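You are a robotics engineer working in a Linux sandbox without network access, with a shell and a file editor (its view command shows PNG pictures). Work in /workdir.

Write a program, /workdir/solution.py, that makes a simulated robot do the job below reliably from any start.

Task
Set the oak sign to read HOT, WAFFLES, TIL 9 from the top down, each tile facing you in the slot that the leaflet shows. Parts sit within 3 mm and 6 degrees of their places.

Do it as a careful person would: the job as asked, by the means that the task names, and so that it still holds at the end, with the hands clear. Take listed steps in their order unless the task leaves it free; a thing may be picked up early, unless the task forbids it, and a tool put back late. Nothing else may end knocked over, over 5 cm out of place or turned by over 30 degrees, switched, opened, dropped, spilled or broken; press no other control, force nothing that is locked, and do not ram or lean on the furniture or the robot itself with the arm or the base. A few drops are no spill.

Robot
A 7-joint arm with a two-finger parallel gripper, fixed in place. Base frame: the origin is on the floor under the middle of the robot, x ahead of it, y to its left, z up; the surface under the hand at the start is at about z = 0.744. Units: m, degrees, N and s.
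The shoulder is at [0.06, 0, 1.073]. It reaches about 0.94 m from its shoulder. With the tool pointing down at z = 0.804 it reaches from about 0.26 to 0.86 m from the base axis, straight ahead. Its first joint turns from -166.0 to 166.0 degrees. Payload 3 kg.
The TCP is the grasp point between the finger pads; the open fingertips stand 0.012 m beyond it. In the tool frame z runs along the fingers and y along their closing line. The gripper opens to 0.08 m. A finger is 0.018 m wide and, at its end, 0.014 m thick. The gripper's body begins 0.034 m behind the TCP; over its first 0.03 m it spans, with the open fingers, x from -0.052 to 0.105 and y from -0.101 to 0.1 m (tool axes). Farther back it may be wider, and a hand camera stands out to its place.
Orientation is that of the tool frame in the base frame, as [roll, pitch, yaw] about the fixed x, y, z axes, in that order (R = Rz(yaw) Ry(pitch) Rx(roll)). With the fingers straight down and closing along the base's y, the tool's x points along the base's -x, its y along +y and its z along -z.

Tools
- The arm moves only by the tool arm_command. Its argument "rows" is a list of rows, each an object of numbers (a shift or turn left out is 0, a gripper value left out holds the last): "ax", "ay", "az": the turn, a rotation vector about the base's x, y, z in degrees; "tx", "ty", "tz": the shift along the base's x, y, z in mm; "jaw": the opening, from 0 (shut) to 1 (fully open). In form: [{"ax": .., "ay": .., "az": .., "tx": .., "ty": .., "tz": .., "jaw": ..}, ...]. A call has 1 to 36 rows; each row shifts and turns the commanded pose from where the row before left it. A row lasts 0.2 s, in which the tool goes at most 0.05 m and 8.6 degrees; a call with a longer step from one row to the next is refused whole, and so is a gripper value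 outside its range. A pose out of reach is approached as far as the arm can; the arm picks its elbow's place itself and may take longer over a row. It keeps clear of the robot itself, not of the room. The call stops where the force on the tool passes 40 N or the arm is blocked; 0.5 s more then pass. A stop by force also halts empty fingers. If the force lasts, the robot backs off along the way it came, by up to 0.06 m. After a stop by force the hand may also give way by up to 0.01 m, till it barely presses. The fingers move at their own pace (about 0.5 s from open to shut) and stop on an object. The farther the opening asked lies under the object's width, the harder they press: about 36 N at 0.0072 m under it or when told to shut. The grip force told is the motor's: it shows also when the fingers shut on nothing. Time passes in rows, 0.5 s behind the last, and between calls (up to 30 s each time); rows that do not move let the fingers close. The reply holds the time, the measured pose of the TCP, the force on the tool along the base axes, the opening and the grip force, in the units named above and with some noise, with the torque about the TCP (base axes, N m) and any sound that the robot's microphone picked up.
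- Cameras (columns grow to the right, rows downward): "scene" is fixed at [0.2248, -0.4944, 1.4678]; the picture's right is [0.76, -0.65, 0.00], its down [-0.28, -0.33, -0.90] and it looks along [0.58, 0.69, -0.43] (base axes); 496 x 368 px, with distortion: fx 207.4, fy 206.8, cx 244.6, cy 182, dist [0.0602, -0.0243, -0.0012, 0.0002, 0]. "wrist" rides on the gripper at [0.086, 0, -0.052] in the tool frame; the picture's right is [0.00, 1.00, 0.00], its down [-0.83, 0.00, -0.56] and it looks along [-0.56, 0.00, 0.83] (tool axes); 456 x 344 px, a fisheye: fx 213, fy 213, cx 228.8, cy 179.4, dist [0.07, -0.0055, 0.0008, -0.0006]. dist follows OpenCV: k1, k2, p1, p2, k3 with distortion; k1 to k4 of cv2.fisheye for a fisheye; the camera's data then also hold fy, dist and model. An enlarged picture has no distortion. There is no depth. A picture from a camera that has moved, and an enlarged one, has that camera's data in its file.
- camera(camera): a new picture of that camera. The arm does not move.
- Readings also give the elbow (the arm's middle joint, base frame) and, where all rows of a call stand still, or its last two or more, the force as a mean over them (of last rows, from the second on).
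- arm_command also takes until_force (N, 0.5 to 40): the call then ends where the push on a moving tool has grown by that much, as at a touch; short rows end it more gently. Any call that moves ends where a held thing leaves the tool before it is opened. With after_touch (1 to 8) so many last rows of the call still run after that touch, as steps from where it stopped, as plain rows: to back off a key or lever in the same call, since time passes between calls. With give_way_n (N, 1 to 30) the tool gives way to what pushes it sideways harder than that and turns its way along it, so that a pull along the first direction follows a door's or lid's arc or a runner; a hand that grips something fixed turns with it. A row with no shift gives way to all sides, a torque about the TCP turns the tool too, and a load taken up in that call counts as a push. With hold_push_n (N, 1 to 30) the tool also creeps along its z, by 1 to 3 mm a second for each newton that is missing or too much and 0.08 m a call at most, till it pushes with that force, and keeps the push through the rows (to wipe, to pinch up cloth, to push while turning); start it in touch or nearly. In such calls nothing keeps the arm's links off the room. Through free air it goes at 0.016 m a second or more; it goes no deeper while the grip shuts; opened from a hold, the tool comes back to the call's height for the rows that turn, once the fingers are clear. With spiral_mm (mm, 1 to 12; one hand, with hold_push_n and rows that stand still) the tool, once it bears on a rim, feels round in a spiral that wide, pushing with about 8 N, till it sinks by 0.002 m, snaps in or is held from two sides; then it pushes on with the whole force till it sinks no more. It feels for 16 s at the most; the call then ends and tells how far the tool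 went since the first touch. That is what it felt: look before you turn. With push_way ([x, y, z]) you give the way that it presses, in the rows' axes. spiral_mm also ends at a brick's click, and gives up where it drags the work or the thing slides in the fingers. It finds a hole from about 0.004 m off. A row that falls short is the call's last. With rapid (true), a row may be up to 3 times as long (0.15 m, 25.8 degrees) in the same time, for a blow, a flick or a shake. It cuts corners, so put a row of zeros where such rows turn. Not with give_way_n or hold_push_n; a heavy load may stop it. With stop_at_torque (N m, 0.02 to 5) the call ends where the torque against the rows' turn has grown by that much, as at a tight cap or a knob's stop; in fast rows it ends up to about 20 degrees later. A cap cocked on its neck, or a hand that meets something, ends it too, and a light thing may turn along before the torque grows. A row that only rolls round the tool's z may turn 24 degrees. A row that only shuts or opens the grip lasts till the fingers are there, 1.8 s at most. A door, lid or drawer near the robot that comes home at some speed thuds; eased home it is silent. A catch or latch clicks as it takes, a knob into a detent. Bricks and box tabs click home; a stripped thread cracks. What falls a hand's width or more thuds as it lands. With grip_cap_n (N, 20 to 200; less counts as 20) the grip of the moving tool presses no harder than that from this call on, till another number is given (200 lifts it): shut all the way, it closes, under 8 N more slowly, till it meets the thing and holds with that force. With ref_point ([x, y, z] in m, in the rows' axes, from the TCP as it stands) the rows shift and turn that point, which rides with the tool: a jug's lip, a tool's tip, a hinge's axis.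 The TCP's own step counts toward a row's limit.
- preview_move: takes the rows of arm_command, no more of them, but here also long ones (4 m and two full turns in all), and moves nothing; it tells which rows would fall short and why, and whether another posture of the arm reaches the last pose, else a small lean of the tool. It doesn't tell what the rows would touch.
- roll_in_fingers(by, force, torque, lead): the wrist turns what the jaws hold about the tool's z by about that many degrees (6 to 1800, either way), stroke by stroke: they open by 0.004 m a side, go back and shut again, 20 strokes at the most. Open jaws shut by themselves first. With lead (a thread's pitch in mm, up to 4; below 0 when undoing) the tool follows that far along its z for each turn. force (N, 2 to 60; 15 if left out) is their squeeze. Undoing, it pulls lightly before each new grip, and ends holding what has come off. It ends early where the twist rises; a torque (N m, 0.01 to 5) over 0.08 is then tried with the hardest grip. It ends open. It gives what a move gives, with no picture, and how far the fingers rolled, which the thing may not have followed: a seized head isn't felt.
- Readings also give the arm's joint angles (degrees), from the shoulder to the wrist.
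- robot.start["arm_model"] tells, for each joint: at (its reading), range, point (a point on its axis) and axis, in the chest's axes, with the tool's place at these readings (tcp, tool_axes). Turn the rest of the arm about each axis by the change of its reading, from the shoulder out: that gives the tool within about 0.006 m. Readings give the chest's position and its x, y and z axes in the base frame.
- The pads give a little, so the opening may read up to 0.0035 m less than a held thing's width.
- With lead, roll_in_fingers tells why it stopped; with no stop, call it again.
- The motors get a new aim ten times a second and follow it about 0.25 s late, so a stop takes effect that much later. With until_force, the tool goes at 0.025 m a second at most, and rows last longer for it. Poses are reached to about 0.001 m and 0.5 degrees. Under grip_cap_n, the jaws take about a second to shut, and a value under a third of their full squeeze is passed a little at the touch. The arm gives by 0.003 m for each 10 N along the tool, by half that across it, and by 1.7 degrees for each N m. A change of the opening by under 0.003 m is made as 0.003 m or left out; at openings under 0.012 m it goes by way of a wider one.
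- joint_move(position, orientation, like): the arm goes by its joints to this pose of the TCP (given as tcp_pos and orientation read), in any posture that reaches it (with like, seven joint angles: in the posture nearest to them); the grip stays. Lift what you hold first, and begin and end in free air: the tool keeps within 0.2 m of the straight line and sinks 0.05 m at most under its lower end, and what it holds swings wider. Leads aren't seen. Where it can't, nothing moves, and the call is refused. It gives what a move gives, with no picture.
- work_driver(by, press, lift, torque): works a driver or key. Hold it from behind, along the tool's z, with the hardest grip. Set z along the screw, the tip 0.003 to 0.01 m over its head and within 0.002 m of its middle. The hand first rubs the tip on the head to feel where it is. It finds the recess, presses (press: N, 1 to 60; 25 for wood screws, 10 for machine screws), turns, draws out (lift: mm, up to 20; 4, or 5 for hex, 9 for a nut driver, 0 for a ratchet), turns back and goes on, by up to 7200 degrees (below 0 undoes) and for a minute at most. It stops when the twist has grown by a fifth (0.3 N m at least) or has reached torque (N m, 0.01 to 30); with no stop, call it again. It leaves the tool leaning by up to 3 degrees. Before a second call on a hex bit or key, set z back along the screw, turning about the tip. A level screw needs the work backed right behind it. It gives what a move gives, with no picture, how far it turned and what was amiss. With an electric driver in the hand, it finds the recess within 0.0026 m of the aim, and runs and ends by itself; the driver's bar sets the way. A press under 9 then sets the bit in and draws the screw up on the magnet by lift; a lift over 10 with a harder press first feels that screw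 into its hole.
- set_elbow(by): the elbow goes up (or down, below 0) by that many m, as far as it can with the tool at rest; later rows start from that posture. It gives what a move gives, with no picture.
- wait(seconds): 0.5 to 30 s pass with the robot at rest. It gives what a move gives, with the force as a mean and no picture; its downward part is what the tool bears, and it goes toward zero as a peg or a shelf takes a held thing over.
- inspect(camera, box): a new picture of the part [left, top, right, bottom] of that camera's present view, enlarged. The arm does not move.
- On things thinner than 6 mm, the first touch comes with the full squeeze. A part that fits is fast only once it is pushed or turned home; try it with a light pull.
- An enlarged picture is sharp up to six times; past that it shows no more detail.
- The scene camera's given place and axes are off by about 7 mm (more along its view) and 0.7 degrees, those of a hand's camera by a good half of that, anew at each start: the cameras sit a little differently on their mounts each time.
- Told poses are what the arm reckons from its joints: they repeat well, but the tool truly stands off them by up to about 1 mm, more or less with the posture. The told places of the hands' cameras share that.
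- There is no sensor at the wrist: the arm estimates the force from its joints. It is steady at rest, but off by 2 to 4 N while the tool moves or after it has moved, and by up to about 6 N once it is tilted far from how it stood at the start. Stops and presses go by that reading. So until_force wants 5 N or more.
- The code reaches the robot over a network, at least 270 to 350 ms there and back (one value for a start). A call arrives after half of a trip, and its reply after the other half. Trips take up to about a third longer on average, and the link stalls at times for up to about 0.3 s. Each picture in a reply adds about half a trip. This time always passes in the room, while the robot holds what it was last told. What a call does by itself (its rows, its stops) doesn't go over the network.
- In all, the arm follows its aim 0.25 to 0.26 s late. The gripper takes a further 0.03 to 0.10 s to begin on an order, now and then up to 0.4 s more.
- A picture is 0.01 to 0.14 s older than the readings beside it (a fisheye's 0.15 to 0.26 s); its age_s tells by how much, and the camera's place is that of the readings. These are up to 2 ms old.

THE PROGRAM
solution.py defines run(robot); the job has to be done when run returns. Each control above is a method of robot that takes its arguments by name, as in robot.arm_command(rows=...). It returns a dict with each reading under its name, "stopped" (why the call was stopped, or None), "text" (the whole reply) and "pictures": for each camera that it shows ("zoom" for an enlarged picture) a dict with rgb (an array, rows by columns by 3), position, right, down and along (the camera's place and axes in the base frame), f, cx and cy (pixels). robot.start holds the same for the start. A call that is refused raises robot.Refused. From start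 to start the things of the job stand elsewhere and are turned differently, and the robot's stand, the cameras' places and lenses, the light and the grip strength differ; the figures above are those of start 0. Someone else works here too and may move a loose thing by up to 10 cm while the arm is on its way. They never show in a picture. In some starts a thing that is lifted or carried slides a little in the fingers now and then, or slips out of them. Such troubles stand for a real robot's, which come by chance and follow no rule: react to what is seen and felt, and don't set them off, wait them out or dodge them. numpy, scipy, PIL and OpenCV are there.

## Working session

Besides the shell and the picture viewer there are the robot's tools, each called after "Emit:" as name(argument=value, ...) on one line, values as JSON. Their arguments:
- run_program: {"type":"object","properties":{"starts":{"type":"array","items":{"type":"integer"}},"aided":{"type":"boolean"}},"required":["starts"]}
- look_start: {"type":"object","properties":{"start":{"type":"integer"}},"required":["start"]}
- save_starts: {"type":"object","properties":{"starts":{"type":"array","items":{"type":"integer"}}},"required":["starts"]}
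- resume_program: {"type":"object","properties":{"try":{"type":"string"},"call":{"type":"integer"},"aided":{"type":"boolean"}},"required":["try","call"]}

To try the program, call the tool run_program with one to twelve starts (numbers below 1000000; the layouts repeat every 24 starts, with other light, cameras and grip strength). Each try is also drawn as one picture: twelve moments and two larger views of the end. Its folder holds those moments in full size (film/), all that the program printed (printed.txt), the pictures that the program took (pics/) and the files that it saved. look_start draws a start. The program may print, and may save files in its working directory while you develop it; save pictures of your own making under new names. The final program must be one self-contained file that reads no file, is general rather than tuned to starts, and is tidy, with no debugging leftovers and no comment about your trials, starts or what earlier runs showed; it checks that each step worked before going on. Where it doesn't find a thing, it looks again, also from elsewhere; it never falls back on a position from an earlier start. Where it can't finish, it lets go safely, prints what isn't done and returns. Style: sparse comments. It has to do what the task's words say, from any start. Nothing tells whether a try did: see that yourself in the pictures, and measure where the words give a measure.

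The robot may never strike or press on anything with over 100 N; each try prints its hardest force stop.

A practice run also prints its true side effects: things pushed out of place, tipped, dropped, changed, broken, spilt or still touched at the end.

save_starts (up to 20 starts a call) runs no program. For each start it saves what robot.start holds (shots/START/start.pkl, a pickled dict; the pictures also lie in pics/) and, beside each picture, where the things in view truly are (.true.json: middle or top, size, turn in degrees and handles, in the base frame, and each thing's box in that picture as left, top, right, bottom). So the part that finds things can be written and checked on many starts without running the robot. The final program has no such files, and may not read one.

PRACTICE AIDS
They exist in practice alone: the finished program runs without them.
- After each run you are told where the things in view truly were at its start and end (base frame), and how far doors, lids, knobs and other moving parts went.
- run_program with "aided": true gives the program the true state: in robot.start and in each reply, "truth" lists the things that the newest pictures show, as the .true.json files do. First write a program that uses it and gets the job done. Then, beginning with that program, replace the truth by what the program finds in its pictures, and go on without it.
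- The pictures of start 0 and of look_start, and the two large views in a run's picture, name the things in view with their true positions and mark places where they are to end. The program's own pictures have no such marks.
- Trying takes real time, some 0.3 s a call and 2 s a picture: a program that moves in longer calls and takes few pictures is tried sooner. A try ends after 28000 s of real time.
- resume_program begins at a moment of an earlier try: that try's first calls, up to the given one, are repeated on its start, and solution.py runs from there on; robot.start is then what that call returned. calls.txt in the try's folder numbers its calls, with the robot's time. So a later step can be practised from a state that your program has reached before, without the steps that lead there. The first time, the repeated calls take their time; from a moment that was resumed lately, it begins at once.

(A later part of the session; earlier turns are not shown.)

```bash
cd /workdir && wc -l src/*.py && cat src/a_geom.py src/b_vision.py
```

```text
  372 src/a_geom.py
  529 src/b_vision.py
  126 src/c_arm.py
  302 src/d_scene.py
  304 src/e_plan.py
  267 src/f_job.py
 1900 total
"""Sets the oak sign to HOT / WAFFLES / TIL 9, row by row from the top.

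Lengths are in metres, angles in degrees, and poses are 4x4 matrices in the base frame.
"""
from contextlib import suppress
from dataclasses import dataclass, field
from functools import cache, partial
from itertools import chain, product

import cv2
import numpy as np
from numpy.linalg import inv, norm
from scipy.ndimage import gaussian_filter1d, map_coordinates
from scipy.optimize import least_squares, minimize
from scipy.spatial import ConvexHull
from scipy.spatial.transform import Rotation

SIGN = ("  HOT  ", "WAFFLES", " TIL 9 ")  # slot by slot, as on the leaflet
WANTED = {slot: letter for slot, letter in enumerate("".join(SIGN)) if letter != " "}


class Trouble(Exception):
    """A step that did not work."""


# ---------------------------------------------------------------- geometry

def shift(x=0.0, y=0.0, z=0.0):
    pose = np.eye(4)
    pose[:3, 3] = x, y, z
    return pose


def turn(axes, angles):
    pose = np.eye(4)
    pose[:3, :3] = Rotation.from_euler(axes, angles, degrees=True).as_matrix()
    return pose


def level(x, y, z, yaw):
    return shift(x, y, z) @ turn("z", yaw)


def shifts(moves):
    poses = np.tile(np.eye(4), (len(moves), 1, 1))
    poses[:, :np.shape(moves)[1], 3] = moves
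    return poses


def square(span, step):
    """A level grid of points round the origin."""
    line = step * np.arange(-round(span / step), round(span / step) + 1)
    return np.stack(np.meshgrid(line, line, [0.0], indexing="ij"), -1)[:, :, 0]


def apply(pose, points):
    return np.asarray(points) @ pose[:3, :3].T + pose[:3, 3]


def unit(v):
    return v / np.maximum(norm(v, axis=-1, keepdims=True), 1e-12)


def dot(a, b):
    return (a * b).sum(-1)


def bearing(v):
    return np.degrees(np.arctan2(v[..., 1], v[..., 0]))


def wrap(angle):
    return (angle + 180) % 360 - 180


def difference(a, b):
    """Shift and rotation vector that lead from pose a to pose b."""
    return b[:3, 3] - a[:3, 3], Rotation.from_matrix(b[:3, :3] @ a[:3, :3].T).as_rotvec(degrees=True)


def blend(a, b, share):
    move, rotation = difference(a, b)
    pose = shift(*(a[:3, 3] + share * move))
    pose[:3, :3] = Rotation.from_rotvec(share * rotation, degrees=True).as_matrix() @ a[:3, :3]
    return pose


def apart(a, b, lever=0.1):
    move, rotation = difference(a, b)
    return np.hypot(norm(move), lever * np.radians(norm(rotation)))


class Boxes:
    """A set of oriented boxes."""

    def __init__(self, frames=(), halves=()):
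        self.frames = np.reshape(frames, (-1, 4, 4))
        self.halves = np.reshape(halves, (-1, 3))

    @classmethod
    def spanning(cls, *spans):
        spans = np.reshape(spans, (-1, 3, 2))
        return cls([shift(*middle) for middle in spans.mean(2)], np.ptp(spans, axis=2) / 2)

    def __add__(self, other):
        return Boxes(np.r_[self.frames, other.frames], np.r_[self.halves, other.halves])

    def at(self, pose):
        return Boxes(pose @ self.frames, self.halves)

    def grown(self, margin):
        return Boxes(self.frames, self.halves + margin)

    def local(self, points):
        axes = self.frames[:, :3, :3]
        flat = points @ axes.transpose(1, 0, 2).reshape(3, -1)
        return flat.reshape(*points.shape[:-1], len(axes), 3) - np.einsum("bi,bij->bj", self.frames[:, :3, 3], axes)

    def distance(self, points):
        return norm(np.maximum(abs(self.local(points)) - self.halves, 0), axis=-1)

    def corners(self):
        signs = np.array(list(product((-1, 1), repeat=3)))
        return np.concatenate([apply(frame, signs * half) for frame, half in zip(self.frames, self.halves)])

    def bottom(self):
        return (self.frames[:, 2, 3] - dot(abs(self.frames[:, 2, :3]), self.halves)).min()

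    def top(self, points):
        """Height of the highest box over or under each point; for level boxes."""
        over = (abs(self.local(points)) <= self.halves)[..., :2].all(-1)
        return (over * (self.frames[:, 2, 3] + self.halves[:, 2])).max(-1)

    def first_hit(self, eye, points):
        """At what share of the way from the eye to each point a box is met."""
        start = self.local(np.asarray(eye))
        ray = self.local(points) - start
        ray[abs(ray) < 1e-9] = 1e-9
        a, b = (-self.halves - start) / ray, (self.halves - start) / ray
        enter, leave = np.minimum(a, b).max(-1), np.maximum(a, b).min(-1)
        return np.where((enter < leave) & (leave > 0), enter, np.inf).min(-1, initial=np.inf)

    def hide(self, eye, points):
        return self.first_hit(eye, points) < 1

    def gap(self, poses, other, far=0.03):
        """Least distance to the other boxes for each pose of this set (separating axes)."""
        frames = poses[:, None] @ self.frames
        near = other.distance(frames[..., :3, 3]) - norm(self.halves, axis=1)[:, None] < far
        n, i, j = np.nonzero(near)
        a, b = frames[n, i], other.frames[j]
        axes_a, axes_b = a[:, :3, :3].transpose(0, 2, 1), b[:, :3, :3].transpose(0, 2, 1)
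        crossed = np.cross(axes_a[:, :, None], axes_b[:, None]).reshape(-1, 9, 3)
        axes = unit(np.concatenate([axes_a, axes_b, crossed + 1e-7], axis=1))
        gaps = (abs(dot(axes, (b - a)[:, None, :3, 3]))
                - dot(abs(axes @ a[:, :3, :3]), self.halves[i, None])
                - dot(abs(axes @ b[:, :3, :3]), other.halves[j, None]))
        least = np.full(len(poses), far)
        np.minimum.at(least, n, gaps.max(1))
        return least


# ---------------------------------------------------------------- the things
# Each thing's frame has x to its right, y to its back and z up from its foot.

TILE_THICK, TILE_HEIGHT, TAB = 0.007, 0.059, 0.012
TILE_BODY = Boxes.spanning((-0.0188, 0.0188, -0.0035, 0.0035, TAB, TILE_HEIGHT))
TILE = TILE_BODY + Boxes.spanning((-0.013, 0.013, -0.0035, 0.0035, 0, TAB + 0.003))
TILE_MIDDLE = shift(z=0.032)
SLOT_HALF = (0.0135, 0.004)
SHEET = shift(0, -0.0965, 0.002) @ turn("x", 62)
LEAFLET = (Boxes.spanning((-0.21, 0.21, 0, 0.298, -0.003, 0)).at(SHEET)
           + Boxes.spanning((-0.21, 0.21, -0.0965, 0.0965, 0, 0.004), (-0.17, 0.17, 0, 0.07, 0, 0.17)))
FACINGS = (1, -1)


@dataclass(eq=False)
class Tile:
    letter: str = "?"
    facing: int = 1  # -1 if it faces its holder's back
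    likeness: dict = field(default_factory=dict)  # (facing, letter) -> best match so far

    def note(self, facing, matches):
        for letter, match in matches.items():
            self.likeness[facing, letter] = max(match, self.likeness.get((facing, letter), -1))
        if matches:
            second, first = sorted(self.likeness, key=self.likeness.get)[-2:]
            if self.likeness[first] > max(0.8, self.likeness[second] + 0.05):
                self.facing, self.letter = first

    def is_blank(self, facing):
        return max((match for (side, _), match in self.likeness.items() if side == facing), default=1) < 0.6


class Holder:
    """A wooden body with slots: the stand or a rack."""

    def __init__(self, name, body, mouths, pitches, depth, symmetry):
        self.name, self.body, self.pitches, self.depth, self.symmetry = name, body, pitches, depth, symmetry
        self.mouths = np.array(mouths)
        self.tiles = {}
        self.pose = self.home = None

    def seat(self, slot, facing=1):
        return shift(*self.mouths[slot]) @ shift(z=-self.depth) @ np.diag([facing, facing, 1, 1])

    def look_alikes(self, pose):
        """The poses one slot to either side of this one."""
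        return [pose @ shift(*np.multiply(side, pitch)) for pitch in self.pitches for side in (-1, 1)]

    def tile_boxes(self, without=None):
        return sum((TILE_BODY.at(self.seat(s)) for s in self.tiles if s != without), Boxes())

    def boxes(self, without=None):
        return self.body + self.tile_boxes(without)


def middle_of(tile_pose):
    return (tile_pose @ TILE_MIDDLE)[:3, 3]


def is_seated(pose, seat):
    foot, top = apply(inv(seat) @ pose, [(0, 0, 0), (0, 0, TILE_HEIGHT)])
    return norm(foot) < 0.0035 and norm(top[:2]) < 0.005


def new_stand():
    body = Boxes.spanning(*[(-0.168, 0.168, 0.025 - 0.05 * row, 0.075, 0, 0.104 - 0.042 * row) for row in range(3)])
    mouths = [(0.044 * column, 0.038 - 0.05 * row, 0.104 - 0.042 * row) for row in range(3) for column in range(-3, 4)]
    return Holder("stand", body, mouths, [(0.044, 0)], 0.012, 360)


def new_rack():
    mouths = [(0.056 * column, -0.07 * row, 0.0188) for row in (-1, 0, 1) for column in (-1, 0, 1)]
    body = Boxes.spanning((-0.0847, 0.0847, -0.088, 0.088, 0, 0.0188))
    rack = Holder("rack", body, mouths, [(0.056, 0), (0, 0.07)], 0.0128, 180)
    rack.tiles = {slot: Tile() for slot in range(9)}
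    return rack


# ---------------------------------------------------------------- the robot's shape

SHOULDER = np.array([0.06, 0.0, 1.073])
UPPER_ARM, FOREARM, ELBOW_OFFSET, WRIST_OFFSET, TOOL_LENGTH = 0.316, 0.384, 0.0825, 0.088, 0.207
STRETCH = 0.713  # shoulder to wrist, a little short of a straight arm
ROLL_MIDDLE, ROLL_RANGE = -45.0, 160.0
FINGERTIP, FULL_OPENING = 0.012, 0.08
DOWN = turn("x", 180)
PALM = Boxes.spanning((-0.019, 0.019, -0.101, 0.101, -0.045, -0.034), (-0.025, 0.025, -0.104, 0.104, -0.07, -0.04),
                      (-0.032, 0.032, -0.104, 0.104, -0.13, -0.06), (-0.052, -0.02, -0.03, 0.03, -0.08, -0.043))
CAMERA = (Boxes.spanning((-0.0125, 0.0125, -0.0125, 0.0125, -0.024, 0)).at(shift(0.086, 0, -0.052) @ turn("y", -34))
          + Boxes.spanning((0.02, 0.09, -0.008, 0.008, -0.09, -0.06)))


def fingers(opening):
    y = opening / 2
    one = Boxes.spanning((-0.009, 0.009, y, y + 0.0145, -0.007, FINGERTIP), (-0.0105, 0.0105, y + 0.007, y + 0.0265, -0.04, -0.006))
    return one + one.at(turn("z", 180))


def hand(opening):
    return PALM + CAMERA + fingers(opening)


def width(held):
    """The opening at which the fingers hold a tile that has this pose in the tool's frame."""
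    return np.ptp(TILE.at(held).corners()[:, 1])


def aligned(pose, k):
    """A tile's pose, turned about its middle till one of its axes lies along axis k of the frame."""
    middle = pose @ shift(z=TILE_HEIGHT / 2)
    axis = middle[:3, abs(middle[k, :3]).argmax()]
    rotation = unit(np.cross(axis, np.sign(axis[k]) * np.eye(3)[k])) * np.arccos(min(abs(axis[k]), 1))
    middle[:3, :3] = Rotation.from_rotvec(rotation).as_matrix() @ middle[:3, :3]
    return middle @ shift(z=-TILE_HEIGHT / 2)


def squared(held):
    """The pose in the tool's frame that a tile takes when the fingers shut on it."""
    held = aligned(held, 1)
    return shift(y=-apply(held, [0, 0, TILE_HEIGHT / 2])[1]) @ held


def radius(points):
    return norm((points - SHOULDER)[..., :2], axis=-1)


def azimuth(points):
    return bearing(points - SHOULDER)


def polar(pose):
    """A tool pose as heading, radius, height, spin, and lean to the side and inward."""
    heading = azimuth(pose[:3, 3])
    axes = (turn("z", -heading) @ pose)[:3, :3]
    lean = unit(np.cross([0, 0, -1], axes[:, 2])) * np.degrees(np.arccos(min(-axes[2, 2], 1)))
    spin = bearing(Rotation.from_rotvec(-lean, degrees=True).apply(axes[:, 0]))
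    unwound = -135 - Posture(pose[None]).roll[0]
    return np.array([heading, radius(pose[:3, 3]), pose[2, 3], unwound + wrap(spin - unwound), *lean[:2]])


def from_polar(values):
    heading, reach, height, spin, *lean = np.reshape(values, (-1, 6)).T
    turned, spun = (Rotation.from_rotvec(np.outer(angle, [0, 0, 1]), degrees=True) for angle in (heading, spin))
    leaned = Rotation.from_rotvec(np.c_[lean[0], lean[1], 0 * spin], degrees=True)
    poses = np.tile(np.eye(4), (len(heading), 1, 1))
    poses[:, :3, :3] = (turned * leaned * spun).as_matrix()
    poses[:, :3, 3] = turned.apply(np.c_[reach, 0 * reach, height]) + [*SHOULDER[:2], 0]
    return poses @ DOWN


class Posture:
    """The elbow-up postures for an array of tool poses; the leeway widens the limits of the wrist."""

    def __init__(self, tools, leeway=0.0):
        x, z = tools[:, :3, 0], tools[:, :3, 2]
        up = np.array([0, 0, 1.0])
        flange = tools[:, :3, 3] - TOOL_LENGTH * z - SHOULDER
        a, b = np.hypot(UPPER_ARM, ELBOW_OFFSET), np.hypot(FOREARM, ELBOW_OFFSET)
        fore = ahead = unit(flange * [1, 1, 0])
        for _ in range(5):
            left = np.cross(up, ahead)
            under, aside = np.cross(left, fore), dot(z, left)[:, None]
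            flexed = np.maximum(dot(z, under)[:, None], np.clip(1.55 - 2.5 * abs(aside), 0, 0.3))
            out = unit(np.cross(z, flexed * left - aside * under))
            wrist = flange - WRIST_OFFSET * out
            ahead = unit(wrist * [1, 1, 0])
            self.stretch = norm(wrist, axis=1)
            d = np.clip(self.stretch, 0.1, a + b - 1e-6)[:, None]
            slope = np.arccos(wrist[:, 2] / self.stretch)[:, None]
            upper = slope - np.arccos((a * a + d * d - b * b) / (2 * a * d))
            lower = slope + np.arccos((b * b + d * d - a * a) / (2 * b * d)) + np.arctan2(ELBOW_OFFSET, FOREARM)
            fore = ahead * np.sin(lower) + up * np.cos(lower)
        elbow = a * (ahead * np.sin(upper) + up * np.cos(upper))
        left, hinge = np.cross(up, ahead), np.cross(out, z)
        bend = np.degrees(np.arctan2(dot(fore, out), dot(fore, z)))
        self.roll = wrap(np.degrees(np.arctan2(dot(np.cross(x, out), z), -dot(out, x))) - ROLL_MIDDLE)
        self.elbow = SHOULDER + elbow
        skew, tilt = np.degrees(np.arcsin(np.clip([abs(dot(fore, hinge)), z[:, 2]], -1, 1))) + [[0], [90]]
        excess = np.max([abs(self.roll) - ROLL_RANGE, -22 - bend, bend - 150, skew - 11.5, tilt - 92], axis=0)
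        self.possible = (self.stretch <= STRETCH) & (self.stretch > 0.26) & (excess <= leeway)
        balls = [(wrist, 0.052), (wrist + 0.08 * hinge, 0.052), (wrist - 0.18 * fore + 0.05 * hinge, 0.05)]
        balls += [(flange + t * z, 0.049) for t in (-0.03, 0.02, 0.065)]
        balls += [(wrist - t * fore + 0.085 * hinge, 0.042) for t in (0.06, 0.12)]
        balls += [(wrist - t * fore, 0.065) for t in (0.22, 0.275, 0.33)]
        balls += [(elbow + t * left, 0.068) for t in (-0.055, 0, 0.055)] + [(0.75 * elbow, 0.055)]
        self.balls = SHOULDER + np.stack([middle for middle, _ in balls], axis=1)
        self.radii = np.array([size for _, size in balls])


def clearance(tools, shape, obstacles, leeway=0.0):
    """Room left round the hand and arm at each tool pose; -1 where the arm cannot take it."""
    tools = np.reshape(tools, (-1, 4, 4))
    posture = Posture(tools, leeway)
    room = np.full(len(tools), -1.0)
    ok = posture.possible
    if ok.any():
        arm = (obstacles.distance(posture.balls[ok]).min(-1) - posture.radii).min(-1)
        room[ok] = np.minimum(arm, shape.gap(tools[ok], obstacles))
    return room


def within_reach(tools):
    """The poses, drawn in toward the shoulder where they lie too far out."""
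< truncated lines 374-631 >
...0, 0.005), (-0.005, 0, 0.005), (-0.004, 0.004))]
    mount = seated(max(tries, key=lambda fit: fit.share).values)
    for view in views:
        view.camera = view.tool @ mount
    pose, _ = fit_holder(stand, stand.pose, views, height_doubt=0.02)
    fit = fit_edges([part(view) for view in views for part in (pads, slots)],
                    [0.003] * 3 + [0.5] * 3 + [0.01] * 3 + [3], (5, 3, 2, 2))
    return seated(fit.values), pose @ level(*fit.values[6:]), fit


# ---------------------------------------------------------------- a loose tile

CONTOUR = [(0.0188, 0, TILE_HEIGHT), (0.0188, 0, TAB), (0.013, 0, TAB), (0.013, 0, 0)]
CONTOUR = np.r_[CONTOUR, np.multiply(CONTOUR[::-1], [-1, 1, 1])] - TILE_MIDDLE[:3, 3]
RIM = np.array([(a + (k + 0.5) / count * (b - a), (b - a) / count)  # place and length of each piece
                for a, b, count in zip(CONTOUR, np.roll(CONTOUR, -1, 0), (5, 1, 1, 3, 1, 1, 5, 4)) for k in range(count)])


def fit_tile(guess, views, spread, solid=Boxes(), dark=Boxes(), pivot=TILE_MIDDLE, reaches=(8, 5, 3, 2)):
    """Fits a tile's outline where nothing solid hides it and nothing dark stands behind it."""
    def pose(v):
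        return guess @ pivot @ shift(*v[:3]) @ turn("xyz", v[3:]) @ inv(pivot)

    def edges(view, v):
        eye = apply(inv(pose(v)), view.eye)
        rim = against_backdrop(outline(TILE, eye, spacing=0.001), eye, TILE + dark.at(inv(pose(v))), 1)
        rim[:, 9] = 0.5
        return rim[view.shows(apply(pose(v), rim[:, :3]), solid)]

    fit = fit_edges([(view, partial(edges, view), lambda v, view=view: inv(view.camera) @ pose(v)) for view in views],
                    spread, reaches)
    return pose(fit.values), fit


def fit_slip(guess, view, may_turn):
    """The pose of a tile held by its faces, from the ends of the plain side that it turns to the camera; or None."""
    x = 0.0188 * np.sign(apply(inv(guess), view.eye)[0])
    heights = np.arange(-0.025, 0.08, 0.00025)
    strip = np.stack(np.broadcast_arrays(x, np.linspace(-0.002, 0.002, 15)[:, None], heights), -1)
    light = np.log(sample(view.light, view.project(apply(guess, strip))).mean(0) + 10)
    ridge = gaussian_filter1d(light, 1.3) - gaussian_filter1d(light, 5)
    marks = heights[(ridge > 0.035) & (ridge >= np.roll(ridge, 1)) & (ridge > np.roll(ridge, -1))]
    ends = np.r_[marks[marks > 0.034][:1], marks[marks < 0.034][-1:]]
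    if len(ends) < 2:
        return None
    seen = view.project(apply(guess, [(x, 0, z) for z in ends]))
    pivot = shift(*apply(inv(guess) @ view.tool, [0, 0, 0.005]))

    def pose(v):
        return guess @ pivot @ turn("y", v[1] * may_turn) @ shift(z=v[0] / 1000) @ inv(pivot)

    def misses(v):
        return (view.project(apply(pose(v), [(x, 0, TILE_HEIGHT), (x, 0, TAB)])) - seen)[:1 + may_turn, 1]

    return pose(least_squares(misses, [0.1, 0.1], bounds=(-30, 30)).x)


def bare_table(view, middle, ground, dark):
    points = square(0.25, 0.015).reshape(-1, 3) + [*middle[:2], ground.top(np.zeros(3)) + 0.004]
    return points[view.shows(points, ground.grown(0.003) + dark)]


def dark_spots(views, middle, span, ground, dark):
    """Spots just over the ground that look dark from all sides for no known reason, the likeliest first."""
    points = square(span, 0.004) + middle
    points[..., 2] = ground.top(points)
    points = points[:, :, None] + np.outer(np.arange(0.005, 0.05, 0.008), [0, 0, 1])
    looks = []
    for view in views:
        shade = cv2.morphologyEx(view.shade(bare_table(view, middle, ground, dark)), cv2.MORPH_OPEN, np.ones((7, 7)))
        backdrop = cv2.morphologyEx(shade, cv2.MORPH_CLOSE, np.ones((45, 45)))
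        pixels = view.project(points)
        looks.append(sample(np.clip((0.7 * backdrop - shade) / 0.1, -1, 1), pixels) * view.frames(pixels))
    some = (np.array(looks) > 0).sum(0) > 1
    total, seen = 0.0, 1.0
    for view, look in zip(views, looks):
        telling = view.shows(points[some], ground) & np.isinf(dark.grown(0.002).first_hit(view.eye, points[some]))
        total, seen = total + telling * look[some], seen + telling
    darkness = np.zeros(some.shape, np.float32)
    darkness[some] = np.maximum(total / seen - 0.3, 0)
    darkness = darkness.sum(2)
    score = cv2.GaussianBlur(darkness, (0, 0), 3) - 1.5 * cv2.GaussianBlur(darkness, (0, 0), 12)
    score /= 1 + (norm((points[:, :, 0] - middle)[..., :2], axis=-1) / 0.15) ** 2
    spots = []
    while len(spots) < 5 and score.max() > 0.05:
        spots.append(points[np.unravel_index(score.argmax(), score.shape)][1])
        score[norm((points[:, :, 0] - spots[-1])[..., :2], axis=-1) < 0.05] = 0
    return spots


def outline_matcher(view, spot, ground, dark):
    """A function that tells how much of the outlines of tiles round the spot runs along edges, and how much could."""
    distance, ahead = norm(spot - view.eye), unit(spot - view.eye)
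    frame = shift(*view.eye)
    across = unit(np.cross(view.camera[:3, 1], ahead))
    frame[:3, :3] = np.c_[across, np.cross(ahead, across), ahead]
    patch = apply(frame, square(0.09, 0.0005) + [0, 0, distance])
    image = np.log(sample(view.light + np.maximum(view.yellow, 0), view.project(patch)) + 20)
    slope = np.stack(np.gradient(cv2.GaussianBlur(image, (0, 0), 0.8) - cv2.GaussianBlur(image, (0, 0), 3)), -1)
    ways = np.rint(bearing(slope) / 22.5)[..., None] - np.arange(16)
    edges = np.float32(np.clip(norm(slope, axis=-1) / Q[0] - Q[1], 0, 1)[..., None] * np.where(ways % 16 == 0, 1, 0.6 * ((ways + 1) % 16 < 3)))
    patch = patch[::2, ::2]
    telling = view.shows(patch) & np.isinf(dark.grown(0.0015).first_hit(view.eye, patch))
    edges = cv2.dilate(edges, np.ones((2, 2)))[::2, ::2] * telling[..., None]
    depth = np.where(telling, distance * ground.first_hit(view.eye, patch) + 0.004, 0)
    near_edges = {reach: cv2.GaussianBlur(cv2.dilate(edges, np.ones((reach, reach))), (0, 0), 0.4 + reach / 5) for reach in (3, 5, 9)}

    def match(poses, reach):
        poses = np.float32(inv(frame) @ poses)
        places, pieces = np.float32(RIM.transpose(1, 0, 2))[:, None] @ poses[:, :3, :3].transpose(0, 2, 1)
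        places += poses[:, None, :3, 3]
        back = poses[:, None, :3, 1]
        out = np.cross(pieces, places) * np.sign(dot(back, poses[:, None, :3, 3]))[..., None]
        places += 0.0028 * back * np.sign(dot(out, back))[..., None]
        cells = tuple(np.moveaxis(np.clip(1000 * distance * places[..., :2] / places[..., 2:] + 90.5, 0, 180).astype(int), -1, 0))
        lengths = norm(out, axis=-1) / distance * (places[..., 2] < depth[cells])
        return dot(lengths, near_edges[reach][(*cells, np.rint(bearing(out) / 22.5).astype(int))]), lengths.sum(1)

    return match


def random_rests(spot, ground, random, count=6000):
    """Poses of a tile's middle round the spot: flat, on an edge, leaning, and anyhow."""
    def quarters():
        return 90 * random.integers(0, 4, count)

    def anyhow():
        return random.uniform(0, 360, count)

    kinds = [(quarters(), quarters()), (anyhow(), np.zeros(count)), (quarters(), anyhow()), (anyhow(), anyhow())]
    poses = shifts(spot + random.normal(0, 0.014, (4 * count, 3)))
    poses[:, :3, :3] = Rotation.from_euler("yxz", np.concatenate([np.c_[(*kind, anyhow())] for kind in kinds]), degrees=True).as_matrix()
    points = np.r_[CONTOUR, CONTOUR / 3] @ poses[:, :3, :3].transpose(0, 2, 1) + poses[:, None, :3, 3]
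    heights = ground.top(square(0.12, 0.002) + spot)
    cells = np.clip(500 * (points - spot)[..., :2] + 60.5, 0, 120).astype(int)
    poses[:, 2, 3] += (heights[cells[..., 0], cells[..., 1]] - points[..., 2]).max(1) + abs(poses[:, 2, 1]) * TILE_THICK / 2
    return poses


def find_tile(views, spot, ground, dark, expected):
    """The pose, however it lies or leans, of a tile near the spot, and the share of its outline that is seen."""
    matchers = [outline_matcher(view, spot, ground, dark) for view in views]
    random = np.random.default_rng(0)

    def scores(poses, reach):
        found, shown = np.sum([match(poses, reach) for match in matchers], axis=0)
        return found / (shown + 0.02 * len(views))

    def shaken(poses, size):
        change = shifts(random.normal(0, size, (len(poses), 3)))
        change[:, :3, :3] = Rotation.from_rotvec(random.normal(0, 45 * size, (len(poses), 3))).as_matrix()
        return poses @ change

    def best_fit(guesses):
        fits = [fit_tile(guess, views, [0.004] * 3 + [8] * 3, solid, dark) for guess in guesses]
        return max(fits, key=lambda found: found[1].share * found[1].count / (found[1].count + 30))

    poses = random_rests(spot, ground, random)
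    for reach, count, sizes in ((9, 250, (4, 3, 2.5, 2)), (5, 60, (2, 1.5, 1.5, 1, 1)), (3, 20, (1, 0.7, 0.7, 0.5)), (3, 6, ())):
        poses = poses[np.argsort(-scores(poses, reach))[:count]]
        for size in sizes:
            family = np.concatenate([poses, shaken(np.tile(poses, (24, 1, 1)), size / 1000)])
            poses = family.reshape(25, -1, 4, 4)[scores(family, reach).reshape(25, -1).argmax(0), range(count)]
    solid = ground.grown(-0.002)
    pose, _ = best_fit([*poses @ inv(TILE_MIDDLE), expected])
    pose, fit = best_fit([pose, *(pose @ shift(z=TILE_HEIGHT + z) @ turn("y", 180) for z in (0, TAB / 2, TAB))])
    resting = aligned(pose, 2)
    gap = TILE.at(resting).bottom() - ground.top(middle_of(pose))
    if abs(pose[2, :3]).max() > 0.995 and abs(gap) < 0.003:
        up = abs(resting[2, :3]) > 0.5
        spread = np.r_[np.where(up, 1e-5, 0.002), np.where(up, 3, 0.01)]
        pose, fit = fit_tile(shift(z=-gap) @ resting, views, spread, solid, dark, reaches=(4, 3, 2))
    return pose, fit.share * (fit.count > 80)


Q = [0.03, 0.3]


# ---------------------------------------------------------------- print: the leaflet and the letters

def leaflet_print():
    """Points on the sheet and how light they are."""
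    sheet = np.ones((298, 420), np.float32)
    patches = [(0.7, -66, 66, 139, 180), (0.7, 72, 193, 159, 208), (0.65, -190, -75, 28, 82), (0.55, -195, -17, 275, 293),
               (0.55, 71, 198, 121, 135), (0.65, -198, -72, 120, 138), (0.6, -93, 80, 246, 267), (0.75, 85, 198, 256, 268),
               (0.3, -32, 35, 190, 217), (0.3, 82, 182, 197, 217), (0.4, -174, -100, 50, 68), (0.2, 76, 199, 34, 89),
               (0.2, -189, -132, 168, 220), (0.2, -132, -76, 161, 214), (0.2, -54, 3, 43, 97), (0.2, 3, 60, 36, 91)]
    for shade, left, right, bottom, top in patches:
        sheet[bottom:top, 210 + left:210 + right] = shade
    rows, columns = np.mgrid[9:298:14, 7:420:14]
    points = np.stack([columns - 210, rows, 0 * rows], -1) / 1000
    return apply(SHEET, points), cv2.GaussianBlur(sheet, (0, 0), 3)[rows, columns]


def correlation(a, b):
    a, b = a - a.mean(), b - b.mean()
    return (a * b).sum() / max(norm(a) * norm(b), 1e-9)


def fit_leaflet(views, middle, span):
    """The leaflet's pose and how well its print matches in the best view."""
    points, shades = leaflet_print()
    layers = [(row[0, 2], row[:, :2], shade - shades.mean()) for row, shade in zip(points, shades)]
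    points, shades = points.reshape(-1, 3), shades.ravel()
    images = [np.log(cv2.GaussianBlur(view.light, (0, 0), 1.5) + 15) for view in views]
    best = None, 0.0
    for guess in sweep(views, View.contrast, layers, middle, span, np.arange(0, 360, 5.0), step=0.01):
        usable = []
        for view, image in zip(views, images):
            shown = view.shows(apply(guess, points))
            if shown.mean() > 0.45 and unit(apply(inv(guess @ SHEET @ shift(y=0.15)), view.eye))[2] > 0.2:
                usable.append((view, image, shown))

        def matches(v):
            placed = apply(guess @ level(v[0] / 100, v[1] / 100, 0, 2 * v[2]), points)
            return np.array([correlation(sample(image, view.project(placed[shown])), shades[shown])
                             for view, image, shown in usable])

        if usable:
            v = minimize(lambda v: -(matches(v) ** 3).sum(), np.zeros(3), method="Nelder-Mead",
                         options={"initial_simplex": np.r_[np.eye(3), -np.ones((1, 3)) / 2], "xatol": 0.03, "fatol": 0.01}).x
            if matches(v).max() > best[1]:
                best = guess @ level(v[0] / 100, v[1] / 100, 0, 2 * v[2]), matches(v).max()
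    return best


def draw_glyphs():
    """Each character as a picture of two pixels to the millimetre, from strokes about its middle."""
    def arc(x, y, rx, ry, start, end):
        angles = np.radians(np.linspace(start, end, 20))
        return list(zip(x + rx * np.cos(angles), y + ry * np.sin(angles)))

    six = [arc(0, -6, 7, 7, 0, 360), [(-7, -5), (-5, 4), (3, 13.5)]]
    strokes = {
        "A": [[(-12, -15), (0, 14), (12, -15)], [(-7, -6), (7, -6)]],
        "E": [[(8, 13), (-6, 13), (-6, -13), (8, -13)], [(-6, 0), (7, 0)]],
        "F": [[(7, 13), (-6, 13), (-6, -15)], [(-6, 0), (6, 0)]],
        "H": [[(-10, -15), (-10, 15)], [(10, -15), (10, 15)], [(-10, 0), (10, 0)]],
        "I": [[(0, -15), (0, 15)]],
        "L": [[(-6, 15), (-6, -13), (8, -13)]],
        "M": [[(-12, -15), (-12, 15), (0, -2), (12, 15), (12, -15)]],
        "O": [arc(0, 0, 13, 13, 0, 360)],
        "P": [[(-7, -15), (-7, 13)] + arc(1, 6.5, 6.5, 6.5, 90, -90) + [(-7, 0)]],
        "S": [arc(0.5, 7, 7, 6, 40, 240) + arc(-0.5, -7, 7, 6, 60, -145)],
        "T": [[(-11, 13), (11, 13)], [(0, 13), (0, -15)]],
        "W": [[(-13, 15), (-6.5, -12), (0, 13), (6.5, -12), (13, 15)]],
        "6": six,
        "9": [[(-x, -y) for x, y in line] for line in six],
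    }
    glyphs = {}
    for letter, lines in strokes.items():
        image = np.zeros((76, 64), np.uint8)
        cv2.polylines(image, [np.int32(np.array(line) * [2, -2] + [32, 38]) for line in lines], False, 255, 9)
        image[:7] = image[-7:] = 0
        glyphs[letter] = cv2.GaussianBlur(np.float32(image), (0, 0), 1.8)
    return glyphs


GLYPHS = draw_glyphs()
FACE = np.stack(np.meshgrid(np.arange(-38, 38) / 2000, [-TILE_THICK / 2], 0.036 - np.arange(-45, 45) / 2000), -1)[0].transpose(1, 0, 2)
FACE_CORNERS = np.array([(x, -0.0045, z) for x in (-0.013, 0, 0.013) for z in (0.022, 0.05)])


def shows_face(view, pose, others):
    turned_to_eye = unit(apply(inv(pose), view.eye) - FACE.mean((0, 1)))[1] < -0.25
    return turned_to_eye and view.shows(apply(pose, FACE_CORNERS), others).all()


def read_face(view, pose, others):
    """How much the front of a tile at this pose looks like each character; empty if it is not in sight."""
    if not shows_face(view, pose, others):
        return {}
    face = sample(view.light - np.maximum(view.yellow, 0), view.project(apply(pose, FACE)))
    dark, bright = np.percentile(face[14:-14, 10:-10], (20, 92))
    printed = np.clip((bright + 10) / (dark + 10) - 1, 0, 0.5) / 0.5
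    return {letter: printed * cv2.matchTemplate(np.float32(face), glyph, cv2.TM_CCOEFF_NORMED).max()
            for letter, glyph in GLYPHS.items()}
```

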